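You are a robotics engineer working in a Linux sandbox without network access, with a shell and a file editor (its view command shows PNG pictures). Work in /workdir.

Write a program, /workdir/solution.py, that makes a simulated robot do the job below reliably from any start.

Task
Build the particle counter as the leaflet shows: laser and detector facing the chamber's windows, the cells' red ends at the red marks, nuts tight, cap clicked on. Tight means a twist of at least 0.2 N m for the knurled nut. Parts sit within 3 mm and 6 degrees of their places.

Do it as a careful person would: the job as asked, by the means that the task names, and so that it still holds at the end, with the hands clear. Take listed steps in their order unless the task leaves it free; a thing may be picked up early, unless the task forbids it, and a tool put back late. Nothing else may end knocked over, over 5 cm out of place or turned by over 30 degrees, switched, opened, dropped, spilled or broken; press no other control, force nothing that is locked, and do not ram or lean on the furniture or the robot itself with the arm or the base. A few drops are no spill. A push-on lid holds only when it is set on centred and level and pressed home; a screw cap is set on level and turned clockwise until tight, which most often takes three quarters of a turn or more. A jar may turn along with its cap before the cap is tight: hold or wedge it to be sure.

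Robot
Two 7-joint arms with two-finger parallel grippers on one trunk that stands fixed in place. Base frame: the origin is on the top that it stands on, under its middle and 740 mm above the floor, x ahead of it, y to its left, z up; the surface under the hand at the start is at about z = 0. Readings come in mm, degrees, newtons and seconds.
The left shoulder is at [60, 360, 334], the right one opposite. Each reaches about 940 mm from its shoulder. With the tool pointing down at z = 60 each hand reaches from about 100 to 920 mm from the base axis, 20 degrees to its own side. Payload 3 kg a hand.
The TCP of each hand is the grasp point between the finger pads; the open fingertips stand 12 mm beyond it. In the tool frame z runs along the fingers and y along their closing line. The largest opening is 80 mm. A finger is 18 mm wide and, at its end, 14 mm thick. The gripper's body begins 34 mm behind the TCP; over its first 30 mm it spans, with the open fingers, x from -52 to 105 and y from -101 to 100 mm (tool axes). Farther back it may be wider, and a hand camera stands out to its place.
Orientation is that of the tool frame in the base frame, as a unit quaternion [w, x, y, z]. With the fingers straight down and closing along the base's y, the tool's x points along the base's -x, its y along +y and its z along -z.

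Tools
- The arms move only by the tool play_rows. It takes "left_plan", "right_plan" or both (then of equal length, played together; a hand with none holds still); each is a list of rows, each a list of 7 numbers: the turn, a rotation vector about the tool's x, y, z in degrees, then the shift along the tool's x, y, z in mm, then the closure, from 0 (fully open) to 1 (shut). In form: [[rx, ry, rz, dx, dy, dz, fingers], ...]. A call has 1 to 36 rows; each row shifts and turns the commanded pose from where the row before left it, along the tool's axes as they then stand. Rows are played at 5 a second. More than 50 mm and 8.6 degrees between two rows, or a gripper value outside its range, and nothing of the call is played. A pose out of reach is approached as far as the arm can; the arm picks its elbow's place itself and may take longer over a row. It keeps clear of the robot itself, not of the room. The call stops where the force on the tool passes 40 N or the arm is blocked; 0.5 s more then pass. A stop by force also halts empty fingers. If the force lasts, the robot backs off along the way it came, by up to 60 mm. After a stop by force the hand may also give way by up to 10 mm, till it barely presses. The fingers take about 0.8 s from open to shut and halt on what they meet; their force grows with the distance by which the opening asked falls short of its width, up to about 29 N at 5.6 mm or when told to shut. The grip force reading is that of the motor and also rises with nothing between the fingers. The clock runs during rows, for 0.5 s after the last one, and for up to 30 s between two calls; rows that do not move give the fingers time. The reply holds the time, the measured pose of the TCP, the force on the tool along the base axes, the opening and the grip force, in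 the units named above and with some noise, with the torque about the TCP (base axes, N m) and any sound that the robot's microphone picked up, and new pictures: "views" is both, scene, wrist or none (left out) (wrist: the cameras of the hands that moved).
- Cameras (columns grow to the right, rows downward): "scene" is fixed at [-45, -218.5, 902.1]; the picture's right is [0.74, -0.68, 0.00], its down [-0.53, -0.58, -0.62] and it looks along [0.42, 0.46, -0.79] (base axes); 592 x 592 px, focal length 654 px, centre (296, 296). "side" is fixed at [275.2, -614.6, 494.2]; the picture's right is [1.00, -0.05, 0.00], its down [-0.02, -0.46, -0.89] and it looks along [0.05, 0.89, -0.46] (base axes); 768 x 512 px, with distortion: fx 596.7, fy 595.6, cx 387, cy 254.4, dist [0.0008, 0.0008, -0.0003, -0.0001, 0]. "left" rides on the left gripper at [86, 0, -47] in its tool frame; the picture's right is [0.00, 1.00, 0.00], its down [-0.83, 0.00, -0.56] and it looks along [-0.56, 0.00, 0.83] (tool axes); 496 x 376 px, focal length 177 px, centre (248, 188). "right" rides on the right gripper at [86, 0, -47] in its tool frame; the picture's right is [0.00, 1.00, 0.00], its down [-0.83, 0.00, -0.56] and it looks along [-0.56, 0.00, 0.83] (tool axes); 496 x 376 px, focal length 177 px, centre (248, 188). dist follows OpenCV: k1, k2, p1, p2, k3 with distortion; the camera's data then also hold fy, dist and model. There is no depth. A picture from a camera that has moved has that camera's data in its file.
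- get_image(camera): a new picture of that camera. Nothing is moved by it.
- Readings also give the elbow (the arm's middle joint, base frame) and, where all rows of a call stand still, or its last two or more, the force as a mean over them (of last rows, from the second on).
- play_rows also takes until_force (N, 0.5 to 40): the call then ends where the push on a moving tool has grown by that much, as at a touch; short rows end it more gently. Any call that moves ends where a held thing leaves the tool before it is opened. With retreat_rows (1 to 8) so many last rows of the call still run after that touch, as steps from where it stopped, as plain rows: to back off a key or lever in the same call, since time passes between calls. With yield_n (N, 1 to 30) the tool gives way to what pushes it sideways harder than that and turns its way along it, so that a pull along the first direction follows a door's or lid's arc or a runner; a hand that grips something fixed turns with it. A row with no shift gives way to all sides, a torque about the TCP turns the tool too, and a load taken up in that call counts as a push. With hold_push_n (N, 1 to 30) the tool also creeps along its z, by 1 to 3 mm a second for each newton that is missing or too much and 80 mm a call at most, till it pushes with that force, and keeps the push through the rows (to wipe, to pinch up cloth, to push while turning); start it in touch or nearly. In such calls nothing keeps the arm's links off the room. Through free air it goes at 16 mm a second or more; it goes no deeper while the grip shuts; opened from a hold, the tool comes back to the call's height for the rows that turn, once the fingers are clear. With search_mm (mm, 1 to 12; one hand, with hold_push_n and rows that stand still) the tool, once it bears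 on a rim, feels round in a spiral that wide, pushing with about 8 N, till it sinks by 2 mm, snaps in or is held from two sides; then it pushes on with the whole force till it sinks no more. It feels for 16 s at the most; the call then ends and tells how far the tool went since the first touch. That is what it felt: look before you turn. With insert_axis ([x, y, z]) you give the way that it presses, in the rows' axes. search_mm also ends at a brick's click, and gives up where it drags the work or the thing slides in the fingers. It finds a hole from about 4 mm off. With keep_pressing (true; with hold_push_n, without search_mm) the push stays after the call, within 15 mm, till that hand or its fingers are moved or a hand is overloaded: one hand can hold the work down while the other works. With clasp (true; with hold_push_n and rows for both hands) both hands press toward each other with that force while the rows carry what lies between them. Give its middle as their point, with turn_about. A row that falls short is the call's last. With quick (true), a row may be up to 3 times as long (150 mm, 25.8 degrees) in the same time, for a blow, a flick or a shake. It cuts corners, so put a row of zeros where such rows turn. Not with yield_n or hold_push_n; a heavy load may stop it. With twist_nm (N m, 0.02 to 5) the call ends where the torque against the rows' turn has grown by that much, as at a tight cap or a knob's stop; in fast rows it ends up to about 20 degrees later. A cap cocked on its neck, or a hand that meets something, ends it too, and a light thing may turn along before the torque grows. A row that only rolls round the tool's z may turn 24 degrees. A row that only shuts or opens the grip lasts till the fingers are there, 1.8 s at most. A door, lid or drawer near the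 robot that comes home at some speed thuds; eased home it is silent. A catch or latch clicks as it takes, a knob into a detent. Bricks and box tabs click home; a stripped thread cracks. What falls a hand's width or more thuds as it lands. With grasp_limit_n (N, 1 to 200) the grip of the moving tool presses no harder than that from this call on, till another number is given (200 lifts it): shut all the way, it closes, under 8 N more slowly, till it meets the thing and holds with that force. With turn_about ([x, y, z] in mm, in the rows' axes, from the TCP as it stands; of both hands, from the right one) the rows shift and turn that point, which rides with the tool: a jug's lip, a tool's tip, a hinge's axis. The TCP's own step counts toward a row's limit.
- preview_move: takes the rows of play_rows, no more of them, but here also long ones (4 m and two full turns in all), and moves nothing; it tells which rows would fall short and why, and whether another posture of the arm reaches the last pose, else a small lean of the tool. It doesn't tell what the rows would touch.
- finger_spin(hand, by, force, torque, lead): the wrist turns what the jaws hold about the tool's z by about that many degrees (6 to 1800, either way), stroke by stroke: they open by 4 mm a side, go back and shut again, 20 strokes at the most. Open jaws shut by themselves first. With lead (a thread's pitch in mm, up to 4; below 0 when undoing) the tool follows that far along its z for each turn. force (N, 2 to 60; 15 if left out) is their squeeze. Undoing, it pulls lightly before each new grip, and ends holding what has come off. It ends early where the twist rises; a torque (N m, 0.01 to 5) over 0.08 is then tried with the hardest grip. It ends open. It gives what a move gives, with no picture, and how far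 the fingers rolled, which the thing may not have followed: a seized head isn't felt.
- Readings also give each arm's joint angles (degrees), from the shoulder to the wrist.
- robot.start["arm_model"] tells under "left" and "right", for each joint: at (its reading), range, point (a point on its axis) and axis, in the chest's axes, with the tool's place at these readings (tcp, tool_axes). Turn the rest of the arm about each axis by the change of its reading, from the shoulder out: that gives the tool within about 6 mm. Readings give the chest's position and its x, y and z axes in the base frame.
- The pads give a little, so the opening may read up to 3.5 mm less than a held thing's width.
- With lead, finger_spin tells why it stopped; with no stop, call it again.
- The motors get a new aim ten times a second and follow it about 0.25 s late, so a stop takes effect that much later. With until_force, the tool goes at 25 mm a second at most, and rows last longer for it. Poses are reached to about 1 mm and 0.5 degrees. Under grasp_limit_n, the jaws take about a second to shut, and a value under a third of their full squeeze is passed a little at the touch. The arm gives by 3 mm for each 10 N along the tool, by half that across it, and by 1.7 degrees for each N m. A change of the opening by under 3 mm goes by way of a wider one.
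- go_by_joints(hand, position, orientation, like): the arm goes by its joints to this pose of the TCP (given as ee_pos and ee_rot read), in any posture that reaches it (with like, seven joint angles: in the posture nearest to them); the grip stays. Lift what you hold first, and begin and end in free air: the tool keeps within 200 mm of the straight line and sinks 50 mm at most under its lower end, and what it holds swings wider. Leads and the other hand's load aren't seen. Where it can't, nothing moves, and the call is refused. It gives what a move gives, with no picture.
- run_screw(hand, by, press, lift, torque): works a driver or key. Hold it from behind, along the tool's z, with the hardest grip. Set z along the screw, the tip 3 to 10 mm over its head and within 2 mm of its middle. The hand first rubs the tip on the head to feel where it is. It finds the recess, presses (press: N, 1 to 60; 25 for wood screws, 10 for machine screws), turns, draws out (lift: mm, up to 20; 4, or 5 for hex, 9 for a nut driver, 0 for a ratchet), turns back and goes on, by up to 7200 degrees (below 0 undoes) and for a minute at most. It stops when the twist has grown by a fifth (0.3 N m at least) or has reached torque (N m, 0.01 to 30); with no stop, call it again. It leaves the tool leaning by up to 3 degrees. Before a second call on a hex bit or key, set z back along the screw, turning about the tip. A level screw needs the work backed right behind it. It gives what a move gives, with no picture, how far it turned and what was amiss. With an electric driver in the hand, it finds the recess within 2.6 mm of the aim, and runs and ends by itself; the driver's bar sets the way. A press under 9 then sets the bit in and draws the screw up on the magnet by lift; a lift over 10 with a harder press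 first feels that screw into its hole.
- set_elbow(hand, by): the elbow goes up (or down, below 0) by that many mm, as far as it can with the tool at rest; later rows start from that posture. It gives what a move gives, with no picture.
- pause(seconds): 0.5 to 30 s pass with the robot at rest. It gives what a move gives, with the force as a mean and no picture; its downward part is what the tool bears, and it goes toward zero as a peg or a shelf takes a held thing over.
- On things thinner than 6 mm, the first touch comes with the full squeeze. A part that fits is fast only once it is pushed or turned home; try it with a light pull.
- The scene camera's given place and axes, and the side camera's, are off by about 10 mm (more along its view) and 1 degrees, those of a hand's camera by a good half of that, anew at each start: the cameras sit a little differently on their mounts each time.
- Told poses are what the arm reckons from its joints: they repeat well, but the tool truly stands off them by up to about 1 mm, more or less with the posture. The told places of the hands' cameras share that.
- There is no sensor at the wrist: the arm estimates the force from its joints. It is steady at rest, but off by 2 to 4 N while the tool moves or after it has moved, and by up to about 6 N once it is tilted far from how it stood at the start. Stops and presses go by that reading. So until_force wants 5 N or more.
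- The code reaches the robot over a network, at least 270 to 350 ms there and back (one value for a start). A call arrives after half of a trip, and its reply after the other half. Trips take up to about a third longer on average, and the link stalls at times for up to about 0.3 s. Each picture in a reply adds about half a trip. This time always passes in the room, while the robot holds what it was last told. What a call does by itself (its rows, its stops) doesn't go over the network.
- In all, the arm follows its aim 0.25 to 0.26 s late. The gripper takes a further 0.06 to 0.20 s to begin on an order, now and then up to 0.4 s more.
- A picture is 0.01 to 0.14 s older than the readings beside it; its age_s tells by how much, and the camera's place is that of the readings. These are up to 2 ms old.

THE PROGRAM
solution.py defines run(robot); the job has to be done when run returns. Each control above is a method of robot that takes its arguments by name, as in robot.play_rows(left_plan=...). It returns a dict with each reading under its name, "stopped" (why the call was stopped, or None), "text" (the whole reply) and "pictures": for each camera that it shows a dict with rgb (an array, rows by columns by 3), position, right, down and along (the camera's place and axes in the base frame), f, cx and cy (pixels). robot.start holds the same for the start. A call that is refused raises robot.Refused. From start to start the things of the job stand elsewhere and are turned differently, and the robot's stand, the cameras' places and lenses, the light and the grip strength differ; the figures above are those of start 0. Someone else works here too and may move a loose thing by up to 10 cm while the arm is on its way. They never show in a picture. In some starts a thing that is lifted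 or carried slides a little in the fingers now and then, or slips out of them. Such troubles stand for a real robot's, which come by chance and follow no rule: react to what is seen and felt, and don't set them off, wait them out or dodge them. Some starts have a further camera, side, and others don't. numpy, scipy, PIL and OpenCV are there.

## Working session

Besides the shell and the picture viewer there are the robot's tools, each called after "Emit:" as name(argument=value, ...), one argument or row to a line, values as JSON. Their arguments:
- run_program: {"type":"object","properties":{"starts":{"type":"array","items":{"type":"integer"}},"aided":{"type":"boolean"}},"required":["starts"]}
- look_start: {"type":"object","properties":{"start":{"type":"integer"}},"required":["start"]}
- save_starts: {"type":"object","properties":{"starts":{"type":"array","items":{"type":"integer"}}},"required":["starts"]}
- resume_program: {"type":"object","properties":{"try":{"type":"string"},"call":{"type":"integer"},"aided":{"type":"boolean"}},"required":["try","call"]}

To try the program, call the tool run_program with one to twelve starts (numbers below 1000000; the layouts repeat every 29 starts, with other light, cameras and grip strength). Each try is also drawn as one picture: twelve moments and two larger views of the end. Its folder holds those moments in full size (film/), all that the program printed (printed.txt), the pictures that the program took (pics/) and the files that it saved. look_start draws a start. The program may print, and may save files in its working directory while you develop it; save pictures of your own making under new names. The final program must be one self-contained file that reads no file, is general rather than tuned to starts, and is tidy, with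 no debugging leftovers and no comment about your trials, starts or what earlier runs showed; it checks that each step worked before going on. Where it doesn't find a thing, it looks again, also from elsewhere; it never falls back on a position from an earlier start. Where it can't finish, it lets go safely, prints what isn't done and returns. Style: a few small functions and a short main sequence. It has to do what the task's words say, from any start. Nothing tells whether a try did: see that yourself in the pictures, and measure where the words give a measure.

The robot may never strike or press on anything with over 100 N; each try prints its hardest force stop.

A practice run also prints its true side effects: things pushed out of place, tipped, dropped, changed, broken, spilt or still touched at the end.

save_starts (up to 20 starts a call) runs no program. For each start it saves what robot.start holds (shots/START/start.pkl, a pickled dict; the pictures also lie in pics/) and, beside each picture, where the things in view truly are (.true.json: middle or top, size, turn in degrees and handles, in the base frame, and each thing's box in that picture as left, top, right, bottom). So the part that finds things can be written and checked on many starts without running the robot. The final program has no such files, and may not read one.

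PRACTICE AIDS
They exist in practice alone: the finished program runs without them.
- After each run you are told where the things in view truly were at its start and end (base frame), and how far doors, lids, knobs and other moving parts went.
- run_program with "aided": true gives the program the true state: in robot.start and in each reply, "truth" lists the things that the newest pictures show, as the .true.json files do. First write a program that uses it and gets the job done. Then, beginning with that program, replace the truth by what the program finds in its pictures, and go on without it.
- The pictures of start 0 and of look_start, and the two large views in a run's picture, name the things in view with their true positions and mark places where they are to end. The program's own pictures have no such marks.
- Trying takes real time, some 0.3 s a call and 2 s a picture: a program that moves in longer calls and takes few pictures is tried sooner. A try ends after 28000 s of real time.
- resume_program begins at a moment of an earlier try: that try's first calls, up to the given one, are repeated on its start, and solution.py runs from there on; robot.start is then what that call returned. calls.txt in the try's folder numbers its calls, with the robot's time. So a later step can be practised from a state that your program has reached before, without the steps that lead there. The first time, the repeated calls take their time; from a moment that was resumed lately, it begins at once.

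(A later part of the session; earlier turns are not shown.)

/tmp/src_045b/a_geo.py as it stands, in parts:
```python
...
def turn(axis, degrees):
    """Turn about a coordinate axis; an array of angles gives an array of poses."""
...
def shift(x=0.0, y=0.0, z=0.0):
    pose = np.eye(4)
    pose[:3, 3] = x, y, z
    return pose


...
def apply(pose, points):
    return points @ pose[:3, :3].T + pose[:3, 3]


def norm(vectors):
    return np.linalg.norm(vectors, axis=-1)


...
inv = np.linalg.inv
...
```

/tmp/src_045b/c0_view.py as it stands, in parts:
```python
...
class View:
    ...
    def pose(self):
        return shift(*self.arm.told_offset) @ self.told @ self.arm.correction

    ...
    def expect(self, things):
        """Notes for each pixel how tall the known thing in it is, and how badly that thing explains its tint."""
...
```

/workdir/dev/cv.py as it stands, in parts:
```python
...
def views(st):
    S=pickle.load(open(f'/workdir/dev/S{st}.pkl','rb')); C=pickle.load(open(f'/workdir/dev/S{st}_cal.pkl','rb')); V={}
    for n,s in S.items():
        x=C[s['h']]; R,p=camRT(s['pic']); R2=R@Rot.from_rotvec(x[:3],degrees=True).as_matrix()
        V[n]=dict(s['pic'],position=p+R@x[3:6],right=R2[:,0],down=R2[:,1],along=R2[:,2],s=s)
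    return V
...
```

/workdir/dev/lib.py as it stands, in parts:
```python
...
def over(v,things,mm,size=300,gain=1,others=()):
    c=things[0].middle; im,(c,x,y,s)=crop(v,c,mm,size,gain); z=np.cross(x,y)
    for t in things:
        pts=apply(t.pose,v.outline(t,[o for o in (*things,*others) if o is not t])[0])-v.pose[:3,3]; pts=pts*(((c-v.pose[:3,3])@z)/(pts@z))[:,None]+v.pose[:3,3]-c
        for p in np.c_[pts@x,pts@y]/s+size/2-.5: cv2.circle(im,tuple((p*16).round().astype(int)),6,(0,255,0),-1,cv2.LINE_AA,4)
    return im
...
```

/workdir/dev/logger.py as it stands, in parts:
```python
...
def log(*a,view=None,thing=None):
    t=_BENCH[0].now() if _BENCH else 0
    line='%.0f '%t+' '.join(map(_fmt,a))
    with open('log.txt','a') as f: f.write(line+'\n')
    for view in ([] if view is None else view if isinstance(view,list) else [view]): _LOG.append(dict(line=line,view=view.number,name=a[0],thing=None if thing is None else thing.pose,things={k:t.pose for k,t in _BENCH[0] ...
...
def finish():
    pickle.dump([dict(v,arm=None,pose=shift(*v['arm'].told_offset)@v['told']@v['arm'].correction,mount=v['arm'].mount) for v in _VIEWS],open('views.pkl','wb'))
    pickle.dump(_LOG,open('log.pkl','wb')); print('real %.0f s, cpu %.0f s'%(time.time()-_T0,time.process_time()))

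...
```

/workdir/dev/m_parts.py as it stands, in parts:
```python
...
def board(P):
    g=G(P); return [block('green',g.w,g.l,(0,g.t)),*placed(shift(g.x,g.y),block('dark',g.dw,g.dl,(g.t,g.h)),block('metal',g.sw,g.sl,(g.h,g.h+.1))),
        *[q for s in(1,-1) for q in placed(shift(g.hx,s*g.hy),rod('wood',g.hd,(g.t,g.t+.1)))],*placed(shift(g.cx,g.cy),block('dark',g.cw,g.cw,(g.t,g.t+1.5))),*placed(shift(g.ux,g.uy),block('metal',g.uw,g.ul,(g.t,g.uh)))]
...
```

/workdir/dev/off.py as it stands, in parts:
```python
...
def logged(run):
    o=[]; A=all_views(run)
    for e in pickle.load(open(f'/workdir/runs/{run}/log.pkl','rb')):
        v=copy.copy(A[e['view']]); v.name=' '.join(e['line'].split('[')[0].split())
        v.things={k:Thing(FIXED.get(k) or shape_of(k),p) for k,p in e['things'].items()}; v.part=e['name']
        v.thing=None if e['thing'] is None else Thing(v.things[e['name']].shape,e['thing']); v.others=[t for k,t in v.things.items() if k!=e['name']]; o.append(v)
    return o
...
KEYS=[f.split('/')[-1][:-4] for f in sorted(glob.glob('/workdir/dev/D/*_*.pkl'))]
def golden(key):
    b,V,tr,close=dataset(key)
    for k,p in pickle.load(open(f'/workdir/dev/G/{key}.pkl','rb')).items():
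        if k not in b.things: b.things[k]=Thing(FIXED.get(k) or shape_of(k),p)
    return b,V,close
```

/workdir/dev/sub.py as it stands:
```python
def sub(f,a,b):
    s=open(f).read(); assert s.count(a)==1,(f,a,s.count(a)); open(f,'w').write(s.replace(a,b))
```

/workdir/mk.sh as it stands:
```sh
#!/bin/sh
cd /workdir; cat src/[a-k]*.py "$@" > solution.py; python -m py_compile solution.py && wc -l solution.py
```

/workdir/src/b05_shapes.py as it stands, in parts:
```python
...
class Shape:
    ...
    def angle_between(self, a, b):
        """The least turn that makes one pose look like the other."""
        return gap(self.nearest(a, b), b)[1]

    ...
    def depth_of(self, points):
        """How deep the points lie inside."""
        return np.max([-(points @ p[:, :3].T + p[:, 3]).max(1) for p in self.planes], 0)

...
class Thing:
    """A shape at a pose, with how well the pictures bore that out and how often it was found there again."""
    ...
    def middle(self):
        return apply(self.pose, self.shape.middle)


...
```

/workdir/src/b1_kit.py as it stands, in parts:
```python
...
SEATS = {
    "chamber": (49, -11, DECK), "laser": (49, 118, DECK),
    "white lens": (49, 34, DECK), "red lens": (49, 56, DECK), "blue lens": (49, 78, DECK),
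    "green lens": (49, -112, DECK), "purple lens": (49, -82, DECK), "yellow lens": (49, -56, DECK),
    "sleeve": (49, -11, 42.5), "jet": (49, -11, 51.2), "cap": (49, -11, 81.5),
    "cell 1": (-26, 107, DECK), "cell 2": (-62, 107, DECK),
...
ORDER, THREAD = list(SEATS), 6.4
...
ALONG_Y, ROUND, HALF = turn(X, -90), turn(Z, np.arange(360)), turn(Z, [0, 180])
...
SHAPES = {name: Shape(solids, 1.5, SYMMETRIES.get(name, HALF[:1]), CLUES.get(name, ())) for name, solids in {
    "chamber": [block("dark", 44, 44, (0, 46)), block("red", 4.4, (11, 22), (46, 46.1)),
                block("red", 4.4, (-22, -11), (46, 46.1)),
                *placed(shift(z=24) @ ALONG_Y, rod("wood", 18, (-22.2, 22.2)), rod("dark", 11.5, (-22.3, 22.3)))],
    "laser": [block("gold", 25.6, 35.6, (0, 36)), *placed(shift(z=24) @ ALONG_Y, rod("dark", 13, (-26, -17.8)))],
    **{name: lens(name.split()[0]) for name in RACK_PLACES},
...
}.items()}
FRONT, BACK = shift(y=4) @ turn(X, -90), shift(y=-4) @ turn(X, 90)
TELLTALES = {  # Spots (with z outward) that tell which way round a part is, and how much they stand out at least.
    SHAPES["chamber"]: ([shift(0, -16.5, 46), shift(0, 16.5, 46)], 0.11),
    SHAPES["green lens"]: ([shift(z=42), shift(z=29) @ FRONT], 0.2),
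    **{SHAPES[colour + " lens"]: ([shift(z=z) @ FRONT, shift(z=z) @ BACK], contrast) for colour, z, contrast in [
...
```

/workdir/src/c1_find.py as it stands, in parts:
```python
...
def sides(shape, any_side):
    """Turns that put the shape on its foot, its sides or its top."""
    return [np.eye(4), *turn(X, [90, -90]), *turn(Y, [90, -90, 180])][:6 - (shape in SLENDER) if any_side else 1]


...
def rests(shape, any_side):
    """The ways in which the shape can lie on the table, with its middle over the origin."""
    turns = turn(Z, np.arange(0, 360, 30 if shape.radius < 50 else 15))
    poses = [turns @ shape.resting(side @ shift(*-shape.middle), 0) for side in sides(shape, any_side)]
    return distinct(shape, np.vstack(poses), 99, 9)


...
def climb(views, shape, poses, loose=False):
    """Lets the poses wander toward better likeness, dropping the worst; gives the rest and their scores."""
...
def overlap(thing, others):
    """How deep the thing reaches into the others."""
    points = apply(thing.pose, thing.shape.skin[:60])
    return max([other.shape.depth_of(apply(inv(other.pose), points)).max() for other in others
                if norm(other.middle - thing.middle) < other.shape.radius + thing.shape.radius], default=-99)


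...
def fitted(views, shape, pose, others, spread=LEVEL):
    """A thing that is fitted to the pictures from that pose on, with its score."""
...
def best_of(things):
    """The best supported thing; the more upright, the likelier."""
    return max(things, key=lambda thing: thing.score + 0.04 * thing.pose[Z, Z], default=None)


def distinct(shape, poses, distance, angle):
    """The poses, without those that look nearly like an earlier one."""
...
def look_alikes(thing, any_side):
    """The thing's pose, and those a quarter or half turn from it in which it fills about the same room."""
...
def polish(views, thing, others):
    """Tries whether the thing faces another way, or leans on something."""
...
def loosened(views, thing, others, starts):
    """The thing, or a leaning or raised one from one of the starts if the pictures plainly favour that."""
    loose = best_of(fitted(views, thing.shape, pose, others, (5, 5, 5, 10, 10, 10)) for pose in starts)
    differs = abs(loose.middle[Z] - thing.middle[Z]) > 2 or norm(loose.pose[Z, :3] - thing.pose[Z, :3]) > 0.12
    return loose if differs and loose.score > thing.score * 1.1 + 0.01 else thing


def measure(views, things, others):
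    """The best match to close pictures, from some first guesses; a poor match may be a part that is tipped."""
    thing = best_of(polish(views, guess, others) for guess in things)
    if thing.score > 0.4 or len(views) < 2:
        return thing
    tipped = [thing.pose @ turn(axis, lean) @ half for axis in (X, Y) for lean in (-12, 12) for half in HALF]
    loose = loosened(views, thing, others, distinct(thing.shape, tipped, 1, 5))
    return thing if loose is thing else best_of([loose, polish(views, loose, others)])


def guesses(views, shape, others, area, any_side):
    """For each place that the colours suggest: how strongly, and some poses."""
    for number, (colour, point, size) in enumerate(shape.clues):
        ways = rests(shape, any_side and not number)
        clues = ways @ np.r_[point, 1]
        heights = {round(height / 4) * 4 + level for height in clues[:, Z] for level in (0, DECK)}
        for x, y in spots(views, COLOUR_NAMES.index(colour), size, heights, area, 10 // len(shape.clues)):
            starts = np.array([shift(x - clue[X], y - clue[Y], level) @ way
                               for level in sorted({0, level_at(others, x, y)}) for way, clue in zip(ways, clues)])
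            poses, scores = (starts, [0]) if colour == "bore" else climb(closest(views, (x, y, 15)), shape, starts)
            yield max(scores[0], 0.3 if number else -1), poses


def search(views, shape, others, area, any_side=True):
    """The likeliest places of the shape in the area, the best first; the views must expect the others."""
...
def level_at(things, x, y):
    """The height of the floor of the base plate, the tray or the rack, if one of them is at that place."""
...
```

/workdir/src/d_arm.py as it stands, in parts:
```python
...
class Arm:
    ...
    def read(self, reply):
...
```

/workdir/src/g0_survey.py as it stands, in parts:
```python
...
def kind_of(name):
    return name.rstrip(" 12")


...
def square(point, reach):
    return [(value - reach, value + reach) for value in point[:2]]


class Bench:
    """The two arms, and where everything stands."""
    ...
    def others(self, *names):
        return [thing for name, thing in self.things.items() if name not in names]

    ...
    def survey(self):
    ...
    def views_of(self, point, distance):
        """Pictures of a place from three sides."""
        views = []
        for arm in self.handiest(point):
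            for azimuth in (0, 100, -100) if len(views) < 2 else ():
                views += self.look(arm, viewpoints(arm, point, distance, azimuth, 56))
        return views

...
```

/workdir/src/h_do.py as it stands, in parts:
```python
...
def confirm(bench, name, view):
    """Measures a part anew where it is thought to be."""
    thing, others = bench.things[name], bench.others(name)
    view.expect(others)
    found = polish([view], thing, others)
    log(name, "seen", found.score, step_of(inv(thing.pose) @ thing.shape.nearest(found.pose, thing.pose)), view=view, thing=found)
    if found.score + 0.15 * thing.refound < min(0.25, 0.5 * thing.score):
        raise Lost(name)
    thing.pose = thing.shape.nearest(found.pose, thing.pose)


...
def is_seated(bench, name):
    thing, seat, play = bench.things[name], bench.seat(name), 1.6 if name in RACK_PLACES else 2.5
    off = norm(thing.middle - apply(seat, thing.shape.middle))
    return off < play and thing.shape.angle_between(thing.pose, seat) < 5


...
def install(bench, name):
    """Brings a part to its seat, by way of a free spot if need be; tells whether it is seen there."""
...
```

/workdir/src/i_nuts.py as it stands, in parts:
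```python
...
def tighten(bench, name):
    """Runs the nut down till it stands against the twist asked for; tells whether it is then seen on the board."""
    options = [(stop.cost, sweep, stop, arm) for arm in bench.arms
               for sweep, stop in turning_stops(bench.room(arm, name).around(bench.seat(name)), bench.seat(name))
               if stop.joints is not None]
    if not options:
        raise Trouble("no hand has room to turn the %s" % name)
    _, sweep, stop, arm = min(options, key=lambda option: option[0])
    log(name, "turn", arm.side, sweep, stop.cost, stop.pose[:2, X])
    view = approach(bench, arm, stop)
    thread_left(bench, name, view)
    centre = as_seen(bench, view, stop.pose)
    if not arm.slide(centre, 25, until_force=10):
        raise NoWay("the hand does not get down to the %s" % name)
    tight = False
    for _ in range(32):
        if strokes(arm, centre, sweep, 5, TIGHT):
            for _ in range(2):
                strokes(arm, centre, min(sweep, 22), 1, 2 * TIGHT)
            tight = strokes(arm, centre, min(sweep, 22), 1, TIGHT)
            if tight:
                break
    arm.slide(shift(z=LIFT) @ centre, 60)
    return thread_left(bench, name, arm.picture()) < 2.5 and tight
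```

```bash
cd /workdir && cat > /tmp/e3.py <<'E'
exec(open('dev/sub.py').read())
f='src/c1_find.py'
sub(f,'''def measure(views, things, others):
    """The best match to close pictures, from some first guesses; a poor match may be a part that is tipped."""
    thing = best_of(polish(views, guess, others) for guess in things)
''','''def on_each_side(views, thing, others):
    """Things that are fitted about where this one is, resting on each of their sides."""
    shape, (x, y, _) = thing.shape, thing.middle
    ways = shift(x, y, level_at(others, x, y)) @ rests(shape, True)
    for side in np.unique(ways[:, Z, :3].round(), axis=0):
        poses = climb(views, shape, ways[ways[:, Z, :3] @ side > 0.9])[0]
        yield from (fitted(views, shape, pose, others) for pose in distinct(shape, poses, 3, 8))


def measure(views, things, others):
    """The best match to close pictures, from some first guesses; a poor match may be a part that is tipped."""
    thing = best_of(polish(views, guess, others) for guess in things)
    if len(views) > 1:
        thing = best_of([thing, polish(views, best_of(on_each_side(views, thing, others)), others)])
''')
sub('src/b1_kit.py','''    SHAPES["green lens"]: (''','''    SHAPES["nut"]: ([shift(z=14.1) @ NARROW, turn(X, 180) @ NARROW], 0.3),
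    SHAPES["green lens"]: (''')
sub('src/b1_kit.py','''FRONT, BACK = shift(y=4) @ turn(X, -90), shift(y=-4) @ turn(X, 90)
''','''FRONT, BACK, NARROW = shift(y=4) @ turn(X, -90), shift(y=-4) @ turn(X, 90), np.diag([0.48, 1, 1, 1])
''')
f='src/h_do.py'
sub(f,'''    """Measures a part anew where it is thought to be."""''','''    """Measures a part anew where it is thought to be; one picture is not enough to take it as turned over."""''')
sub(f,'''    if found.score + 0.15 * thing.refound < min(0.25, 0.5 * thing.score):
''','''    if thing.shape.angle_between(found.pose, thing.pose) > 30:
        found = Thing(thing.shape, thing.pose, 0)
    if found.score + 0.15 * thing.refound < min(0.25, 0.5 * thing.score):
''')
sub(f,'''    off = norm(thing.middle - apply(seat, thing.shape.middle))
    return off < play and thing.shape.angle_between(thing.pose, seat) < 5
''','''    off = thing.middle - apply(seat, thing.shape.middle)
    off[Z] -= np.clip(off[Z], -THREAD, 0) * (kind_of(name) == "nut")
    return norm(off) < play and thing.shape.angle_between(thing.pose, seat) < 5
''')
f='src/i_nuts.py'
sub(f,'''tells whether it is then seen on the board."""
''','''tells whether it is then seen on the board."""
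    if not install(bench, name):
        return False
''')
E
python /tmp/e3.py; cat > dev/t73.py <<'E'
"""re-runs the close search of every logged locate"""
exec(open('/workdir/dev/off.py').read())
import multiprocessing as mp,time
def one(run):
    o=[]; G=collections.defaultdict(list)
    if ' located' not in open(f'runs/{run}/log.txt').read(): return o
    for v in logged(run):
        if ' located' in v.name and v.thing is not None: G[v.name.split()[0],v.part].append(v)
    for k,W in G.items():
        if run=='046_start118' and float(k[0])>1810: continue
        oth=W[0].others; th=W[0].thing
        for v in W: v.expect(oth)
        th=fitted(W,th.shape,th.pose,oth)
        if th.score<.12: continue
        t0=time.process_time()
        S=search(W,th.shape,oth,square(th.middle+(6,-5,0),45))[:1]
        if not S: continue
        t=measure(W,S+[W[0].things[k[1]]],oth)
        o.append((run,k[0],k[1],th.score,t.score,th.pose[Z,Z],t.pose[Z,Z],t.shape.angle_between(t.pose,th.pose),norm(t.middle-th.middle),t.pose,time.process_time()-t0))
    return o
runs=[f.split('/')[-2] for f in sorted(glob.glob('runs/03[4-9]_*/views.pkl')+glob.glob('runs/04*/views.pkl'))][::-1]
with mp.Pool() as p: O=sum(p.map(one,runs,1),[])
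pickle.dump(O,open('/tmp/t73.pkl','wb'))
print(len(O),'cpu',np.percentile([o[-1] for o in O],[50,100]).round(1))
for o in O:
    if o[7]>12 or o[8]>2.5: print('%s@%s %s %.2f->%.2f up %.1f->%.1f d %.0f deg %.1f mm'%o[:9])
E
time timeout 570 python dev/t73.py
```

```text
106 cpu [ 3.2 14.2]
046_start119@379 purple lens 0.60->0.85 up 0.9->1.0 d 5 deg 2.7 mm
046_start118@812 nut 1 0.28->0.98 up -1.0->1.0 d 176 deg 5.9 mm
046_start118@934 nut 1 0.71->0.55 up -1.0->1.0 d 177 deg 6.3 mm
046_start118@1146 nut 1 0.17->1.02 up -0.8->1.0 d 146 deg 5.7 mm
045_start126@246 chamber 0.59->0.78 up 0.0->1.0 d 90 deg 2.5 mm
045_start126@296 chamber 0.63->0.78 up 0.0->1.0 d 90 deg 2.3 mm
045_start126@352 chamber 0.63->0.77 up 0.0->1.0 d 90 deg 2.4 mm
045_start126@414 chamber 0.63->0.75 up 0.0->1.0 d 90 deg 2.6 mm
045_start126@472 chamber 0.62->0.76 up 0.0->1.0 d 90 deg 2.5 mm
045_start126@532 chamber 0.63->0.77 up 0.0->1.0 d 90 deg 2.5 mm
045_start126@596 chamber 0.60->0.76 up 0.0->1.0 d 90 deg 2.5 mm
045_start110@312 white lens 0.20->0.10 up 0.0->1.0 d 125 deg 102.5 mm
040_start92@212 laser 0.41->0.55 up 0.0->1.0 d 119 deg 11.3 mm
040_start114@400 red lens 0.24->0.79 up 0.0->-0.0 d 180 deg 0.0 mm
040_start114@459 red lens 0.25->1.01 up 0.0->0.0 d 177 deg 0.3 mm
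035_start104@593 cap 0.76->0.75 up -1.0->1.0 d 180 deg 0.1 mm
real	4m44.631s
user	8m13.565s
sys	0m3.343s
```

```bash
cd /workdir && cat > /tmp/e4.py <<'E'
exec(open('dev/sub.py').read())
f='src/c1_find.py'
s=open(f).read(); a=s.index('def measure('); b=s.index('def guesses(')
s=s[:a]+'''def measure(views, things, others):
    """The best match to close pictures, from some first guesses; the part may be on any side, tipped or raised."""
    thing = best_of(polish(views, guess, others) for guess in things)
    if len(views) < 2:
        return thing
    thing = best_of([thing, polish(views, best_of(on_each_side(views, thing, others)), others)])
    tipped = [thing.pose @ turn(axis, lean) @ half for axis in (X, Y) for lean in (-12, 12) for half in HALF]
    raised = [shift(z=z) @ pose for pose in look_alikes(thing, True) for z in (-6, 6)]
    loose = loosened(views, thing, others, distinct(thing.shape, tipped + raised, 1, 5))
    return thing if loose is thing else best_of([loose, polish(views, loose, others)])


'''+s[b:]
open(f,'w').write(s)
sub(f,'''    """How deep the thing reaches into the others."""
    points = apply(thing.pose, thing.shape.skin[:60])
    return max([other.shape.depth_of(apply(inv(other.pose), points)).max() for other in others
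                if norm(other.middle - thing.middle) < other.shape.radius + thing.shape.radius], default=-99)
''','''    """How deep the thing reaches into the table or the others."""
    points = apply(thing.pose, thing.shape.skin[:60])
    near = [other for other in others if norm(other.middle - thing.middle) < other.shape.radius + thing.shape.radius]
    return max([-points[:, Z].min(), *(other.shape.depth_of(apply(inv(other.pose), points)).max() for other in near)])
''')
E
python /tmp/e4.py; cp /tmp/t73.pkl /tmp/t73_a.pkl; time timeout 575 python dev/t73.py
```

```text
106 cpu [ 3.6 17. ]
046_start119@379 purple lens 0.60->0.85 up 0.9->1.0 d 5 deg 2.7 mm
046_start118@812 nut 1 0.28->0.98 up -1.0->1.0 d 176 deg 5.9 mm
046_start118@1146 nut 1 0.17->1.02 up -0.8->1.0 d 146 deg 5.7 mm
045_start126@246 chamber 0.59->0.78 up 0.0->1.0 d 90 deg 2.5 mm
045_start126@296 chamber 0.63->0.78 up 0.0->1.0 d 90 deg 2.3 mm
045_start126@352 chamber 0.63->0.77 up 0.0->1.0 d 90 deg 2.4 mm
045_start126@414 chamber 0.63->0.75 up 0.0->1.0 d 90 deg 2.6 mm
045_start126@472 chamber 0.62->0.76 up 0.0->1.0 d 90 deg 2.5 mm
045_start126@532 chamber 0.63->0.77 up 0.0->1.0 d 90 deg 2.5 mm
045_start126@596 chamber 0.60->0.76 up 0.0->1.0 d 90 deg 2.5 mm
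045_start110@312 white lens 0.20->0.10 up 0.0->1.0 d 125 deg 102.5 mm
040_start92@212 laser 0.41->0.55 up 0.0->1.0 d 119 deg 11.3 mm
040_start114@400 red lens 0.24->0.79 up 0.0->-0.0 d 180 deg 0.0 mm
040_start114@459 red lens 0.25->1.01 up 0.0->0.0 d 177 deg 0.3 mm
035_start104@593 cap 0.76->0.75 up -1.0->1.0 d 180 deg 0.1 mm
real	4m55.684s
user	8m56.807s
sys	0m3.512s
```

```bash
cd /workdir && cat > dev/t74.py <<'E'
"""close search for every part of the recorded starts, against the golden poses"""
exec(open('/workdir/dev/off.py').read())
import multiprocessing as mp,os
def one(key):
    b,V,close=golden(key); o=[]
    for name,W in close.items():
        if name not in SEATS or len(W)<2 or (len(sys.argv)>1 and kind_of(name) not in sys.argv[1:]): continue
        th=b.things[name]; oth=b.others(name)
        S=b.search(name,W,square(th.middle+(6,-5,0),45))[:1]
        if not S: print(key,name,'NONE',flush=True); continue
        t=measure(W,S,oth); g=fitted(W,th.shape,th.pose,oth)
        o.append((key,name,len(W),g.score,t.score,th.pose[Z,Z],t.pose[Z,Z],t.shape.angle_between(t.pose,th.pose),norm(t.middle-th.middle)))
        if o[-1][7]>9 or o[-1][8]>2.5: print('%s %s n%d %.2f->%.2f up %.1f->%.1f d %.0f deg %.1f mm'%o[-1],flush=True)
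    return o
K=[k for k in KEYS if os.path.exists(f'/workdir/dev/G/{k}.pkl')]
print(len(K),flush=True)
with mp.Pool() as p: O=sum(p.map(one,K,1),[])
print(len(O),'done')
E
python - <<'E'
exec(open('/workdir/dev/off.py').read())
print(KEYS); b,V,close=golden(KEYS[0]); print({k:len(v) for k,v in close.items()})
E
```

```text
['00_29', '01_1', '01_30', '01_59', '02_2', '02_31', '03_3', '03_32', '04_33', '05_34', '05_5', '06_35', '06_6', '07_36', '07_7', '08_8', '09_9', '10_10', '11_11', '12_12', '13_13', '14_14', '15_44', '16_16', '17_17', '18_18', '19_48', '20_49', '21_21', '22_22', '23_23', '24_53', '25_25', '26_55', '27_27', '28_28']
{'scattering chamber': 3, 'sample jet': 3}
```

```bash
cd /workdir && cat > dev/main_loc.py <<'E'

def run(robot):
    b=Bench(robot)
    try:
        b.survey()
        for name in sorted(SEATS,key=lambda n:b.things[n].middle[Y]):
            if name in ('nut 2','cell 2','red lens','blue lens','purple lens'): continue
            th=b.things[name]; point=th.middle+(5,-4,0)
            views=b.views_of(point,170)
            S=b.search(name,views,square(point,45))[:1]
            t=measure(views,S,b.others(name)) if S else Thing(th.shape,th.pose,-1)
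            log(name,'located',t.score,t.middle,t.pose[Z,:3],'n',len(views),'off',t.shape.angle_between(t.pose,th.pose),norm(t.middle-th.middle),view=views,thing=t)
            if t.shape.angle_between(t.pose,th.pose)>9 or norm(t.middle-th.middle)>3 or t.score<.35: print(name,len(views),'%.2f %.0f deg %.1f mm'%(t.score,t.shape.angle_between(t.pose,th.pose),norm(t.middle-th.middle)))
    except Exception: traceback.print_exc(-3)
    finally: finish()
E
./mk.sh dev/logger.py dev/main_loc.py
```

```text
2029 solution.py
```

Emit:
run_program(
  starts=[118,92,126,110],
  aided=true,
)

```text
start 118: the program ran to its end; ended at 456 s after 151 calls; force stops 0; side effects: none; picture: runs/047_start118/film.png
truly, at the start (base frame, mm): focusing lens middle [398.0, 377.0, 31.0], turned -97.0 degrees; aperture plate middle [391.0, 324.0, 31.0], turned -97.0 degrees; shaping lens middle [384.0, 270.0, 31.0], turned -97.0 degrees; beam stop middle [401.0, 404.0, 31.0], turned -97.0 degrees; collecting lens middle [387.0, 297.0, 31.0], turned -97.0 degrees; detector plate middle [394.0, 351.0, 31.0], turned -97.0 degrees; laser module middle [221.0, 240.0, 18.0], turned -33.0 degrees; scattering chamber middle [221.0, 367.0, 23.0], turned -19.0 degrees; sheath sleeve middle [477.0, 259.0, 12.0], turned -52.0 degrees; sample jet middle [276.0, 372.0, 20.0], turned 120.0 degrees; exhaust capsule middle [355.0, 14.0, 36.0], turned -179.0 degrees; air pump middle [413.0, -177.0, 22.0], turned -67.0 degrees; battery cell middle [275.0, -328.0, 9.0], turned 144.0 degrees; battery cell middle [372.0, -239.0, 9.0], turned 32.0 degrees; spacer sleeve middle [490.0, -31.0, 7.0], turned -139.0 degrees; spacer sleeve middle [276.0, -129.0, 7.0], turned -57.0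 degrees
truly, at the end (base frame, mm): focusing lens middle [398.0, 377.0, 31.0], turned -97.0 degrees; aperture plate middle [391.0, 324.0, 31.0], turned -97.0 degrees; shaping lens middle [384.0, 270.0, 31.0], turned -97.0 degrees; beam stop middle [401.0, 404.0, 31.0], turned -97.0 degrees; collecting lens middle [387.0, 297.0, 31.0], turned -97.0 degrees; detector plate middle [394.0, 351.0, 31.0], turned -97.0 degrees; laser module middle [221.0, 240.0, 18.0], turned -33.0 degrees; scattering chamber middle [221.0, 367.0, 23.0], turned -19.0 degrees; sheath sleeve middle [477.0, 259.0, 12.0], turned -52.0 degrees; sample jet middle [276.0, 372.0, 20.0], turned 120.0 degrees; exhaust capsule middle [355.0, 14.0, 36.0], turned -179.0 degrees; air pump middle [413.0, -177.0, 22.0], turned -67.0 degrees; battery cell middle [275.0, -328.0, 9.0], turned 144.0 degrees; battery cell middle [372.0, -239.0, 9.0], turned 32.0 degrees; spacer sleeve middle [490.0, -31.0, 7.0], turned -139.0 degrees; spacer sleeve middle [276.0, -129.0, 7.0], turned -57.0 degrees
real 472 s, cpu 176 s

start 92: the program ran to its end; ended at 503 s after 168 calls; force stops 0; side effects: none; picture: runs/047_start92/film.png
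truly, at the start (base frame, mm): focusing lens middle [280.0, 305.0, 31.0], turned -99.0 degrees; aperture plate middle [272.0, 252.0, 31.0], turned -99.0 degrees; shaping lens middle [264.0, 198.0, 31.0], turned -99.0 degrees; beam stop middle [284.0, 332.0, 31.0], turned -99.0 degrees; collecting lens middle [268.0, 225.0, 31.0], turned -99.0 degrees; detector plate middle [276.0, 278.0, 31.0], turned -99.0 degrees; laser module middle [201.0, 376.0, 18.0], turned 93.0 degrees; scattering chamber middle [436.0, 321.0, 23.0], turned -98.0 degrees; sheath sleeve middle [445.0, 101.0, 12.0], turned -107.0 degrees; sample jet middle [462.0, 259.0, 20.0], turned 110.0 degrees; exhaust capsule middle [442.0, -36.0, 28.0], turned -47.0 degrees; air pump middle [391.0, -272.0, 22.0], turned -171.0 degrees; battery cell middle [109.0, -205.0, 9.0], turned -166.0 degrees; battery cell middle [228.0, -300.0, 16.0], turned 86.0 degrees; spacer sleeve middle [138.0, -64.0, 7.0], turned 167.0 degrees; spacer sleeve middle [92.0, 139.0, 7.0], turned -135.0 degrees
truly, at the end (base frame, mm): focusing lens middle [280.0, 305.0, 31.0], turned -99.0 degrees; aperture plate middle [272.0, 252.0, 31.0], turned -99.0 degrees; shaping lens middle [264.0, 198.0, 31.0], turned -99.0 degrees; beam stop middle [284.0, 332.0, 31.0], turned -99.0 degrees; collecting lens middle [268.0, 225.0, 31.0], turned -99.0 degrees; detector plate middle [276.0, 278.0, 31.0], turned -99.0 degrees; laser module middle [201.0, 376.0, 18.0], turned 93.0 degrees; scattering chamber middle [436.0, 321.0, 23.0], turned -98.0 degrees; sheath sleeve middle [445.0, 101.0, 12.0], turned -107.0 degrees; sample jet middle [462.0, 259.0, 20.0], turned 110.0 degrees; exhaust capsule middle [442.0, -36.0, 28.0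], turned -47.0 degrees; air pump middle [391.0, -272.0, 22.0], turned -171.0 degrees; battery cell middle [109.0, -205.0, 9.0], turned -166.0 degrees; battery cell middle [228.0, -300.0, 16.0], turned 86.0 degrees; spacer sleeve middle [138.0, -64.0, 7.0], turned 167.0 degrees; spacer sleeve middle [92.0, 139.0, 7.0], turned -135.0 degrees
green lens 3 0.27 30 deg 8.9 mm
real 504 s, cpu 177 s

start 126: the program ran to its end; ended at 517 s after 167 calls; force stops 0; side effects: none; picture: runs/047_start126/film.png
truly, at the start (base frame, mm): focusing lens middle [301.0, 305.0, 31.0], turned -107.0 degrees; aperture plate middle [286.0, 253.0, 31.0], turned -107.0 degrees; shaping lens middle [270.0, 201.0, 31.0], turned -107.0 degrees; beam stop middle [309.0, 331.0, 31.0], turned -107.0 degrees; collecting lens middle [278.0, 227.0, 31.0], turned -107.0 degrees; detector plate middle [293.0, 279.0, 31.0], turned -107.0 degrees; laser module middle [416.0, 368.0, 18.0], turned 19.0 degrees; scattering chamber middle [205.0, 403.0, 23.0], turned 104.0 degrees; sheath sleeve middle [114.0, 40.0, 12.0], turned -24.0 degrees; sample jet middle [397.0, 119.0, 28.0], turned -99.0 degrees; exhaust capsule middle [143.0, 214.0, 28.0], turned 55.0 degrees; air pump middle [391.0, -208.0, 22.0], turned -172.0 degrees; battery cell middle [295.0, -175.0, 14.0], turned 100.0 degrees; battery cell middle [101.0, -200.0, 16.0], turned 74.0 degrees; spacer sleeve middle [218.0, -184.0, 7.0], turned -17.0 degrees; spacer sleeve middle [289.0, -358.0, 7.0], turned 100.0 degrees
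truly, at the end (base frame, mm): focusing lens middle [301.0, 305.0, 31.0], turned -107.0 degrees; aperture plate middle [286.0, 253.0, 31.0], turned -107.0 degrees; shaping lens middle [270.0, 201.0, 31.0], turned -107.0 degrees; beam stop middle [309.0, 331.0, 31.0], turned -107.0 degrees; collecting lens middle [278.0, 227.0, 31.0], turned -107.0 degrees; detector plate middle [293.0, 279.0, 31.0], turned -107.0 degrees; laser module middle [416.0, 368.0, 18.0], turned 19.0 degrees; scattering chamber middle [205.0, 403.0, 23.0], turned 104.0 degrees; sheath sleeve middle [114.0, 40.0, 12.0], turned -24.0 degrees; sample jet middle [397.0, 119.0, 28.0], turned -99.0 degrees; exhaust capsule middle [143.0, 214.0, 28.0], turned 55.0 degrees; air pump middle [391.0, -208.0, 22.0], turned -172.0 degrees; battery cell middle [295.0, -175.0, 14.0], turned 100.0 degrees; battery cell middle [101.0, -200.0, 16.0], turned 74.0 degrees; spacer sleeve middle [218.0, -184.0, 7.0], turned -17.0 degrees; spacer sleeve middle [289.0, -358.0, 7.0], turned 100.0 degrees
real 508 s, cpu 180 s

start 110: the program ran to its end; ended at 498 s after 165 calls; force stops 0; side effects: none; picture: runs/047_start110/film.png
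truly, at the start (base frame, mm): focusing lens middle [401.0, 414.0, 31.0], turned -93.0 degrees; aperture plate middle [398.0, 360.0, 31.0], turned -93.0 degrees; shaping lens middle [395.0, 306.0, 31.0], turned -93.0 degrees; beam stop middle [403.0, 441.0, 31.0], turned -93.0 degrees; collecting lens middle [397.0, 333.0, 31.0], turned -93.0 degrees; detector plate middle [400.0, 387.0, 31.0], turned -93.0 degrees; laser module middle [473.0, 275.0, 18.0], turned 167.0 degrees; scattering chamber middle [300.0, 411.0, 23.0], turned -98.0 degrees; sheath sleeve middle [485.0, 125.0, 12.0], turned 6.0 degrees; sample jet middle [162.0, 254.0, 20.0], turned 21.0 degrees; exhaust capsule middle [249.0, 271.0, 28.0], turned -83.0 degrees; air pump middle [468.0, -179.0, 22.0], turned 44.0 degrees; battery cell middle [106.0, -119.0, 9.0], turned 139.0 degrees; battery cell middle [292.0, -174.0, 16.0], turned 85.0 degrees; spacer sleeve middle [380.0, -153.0, 7.0], turned -139.0 degrees; spacer sleeve middle [353.0, 232.0, 7.0], turned -171.0 degrees
truly, at the end (base frame, mm): focusing lens middle [401.0, 414.0, 31.0], turned -93.0 degrees; aperture plate middle [398.0, 360.0, 31.0], turned -93.0 degrees; shaping lens middle [395.0, 306.0, 31.0], turned -93.0 degrees; beam stop middle [403.0, 441.0, 31.0], turned -93.0 degrees; collecting lens middle [397.0, 333.0, 31.0], turned -93.0 degrees; detector plate middle [400.0, 387.0, 31.0], turned -93.0 degrees; laser module middle [473.0, 275.0, 18.0], turned 167.0 degrees; scattering chamber middle [300.0, 411.0, 23.0], turned -98.0 degrees; sheath sleeve middle [485.0, 125.0, 12.0], turned 6.0 degrees; sample jet middle [162.0, 254.0, 20.0], turned 21.0 degrees; exhaust capsule middle [249.0, 271.0, 28.0], turned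 -83.0 degrees; air pump middle [468.0, -179.0, 22.0], turned 44.0 degrees; battery cell middle [106.0, -119.0, 9.0], turned 139.0 degrees; battery cell middle [292.0, -174.0, 16.0], turned 85.0 degrees; spacer sleeve middle [380.0, -153.0, 7.0], turned -139.0 degrees; spacer sleeve middle [353.0, 232.0, 7.0], turned -171.0 degrees
real 509 s, cpu 182 s
```

```bash
cd /workdir && ./mk.sh dev/logger.py
```

```text
2014 solution.py
```

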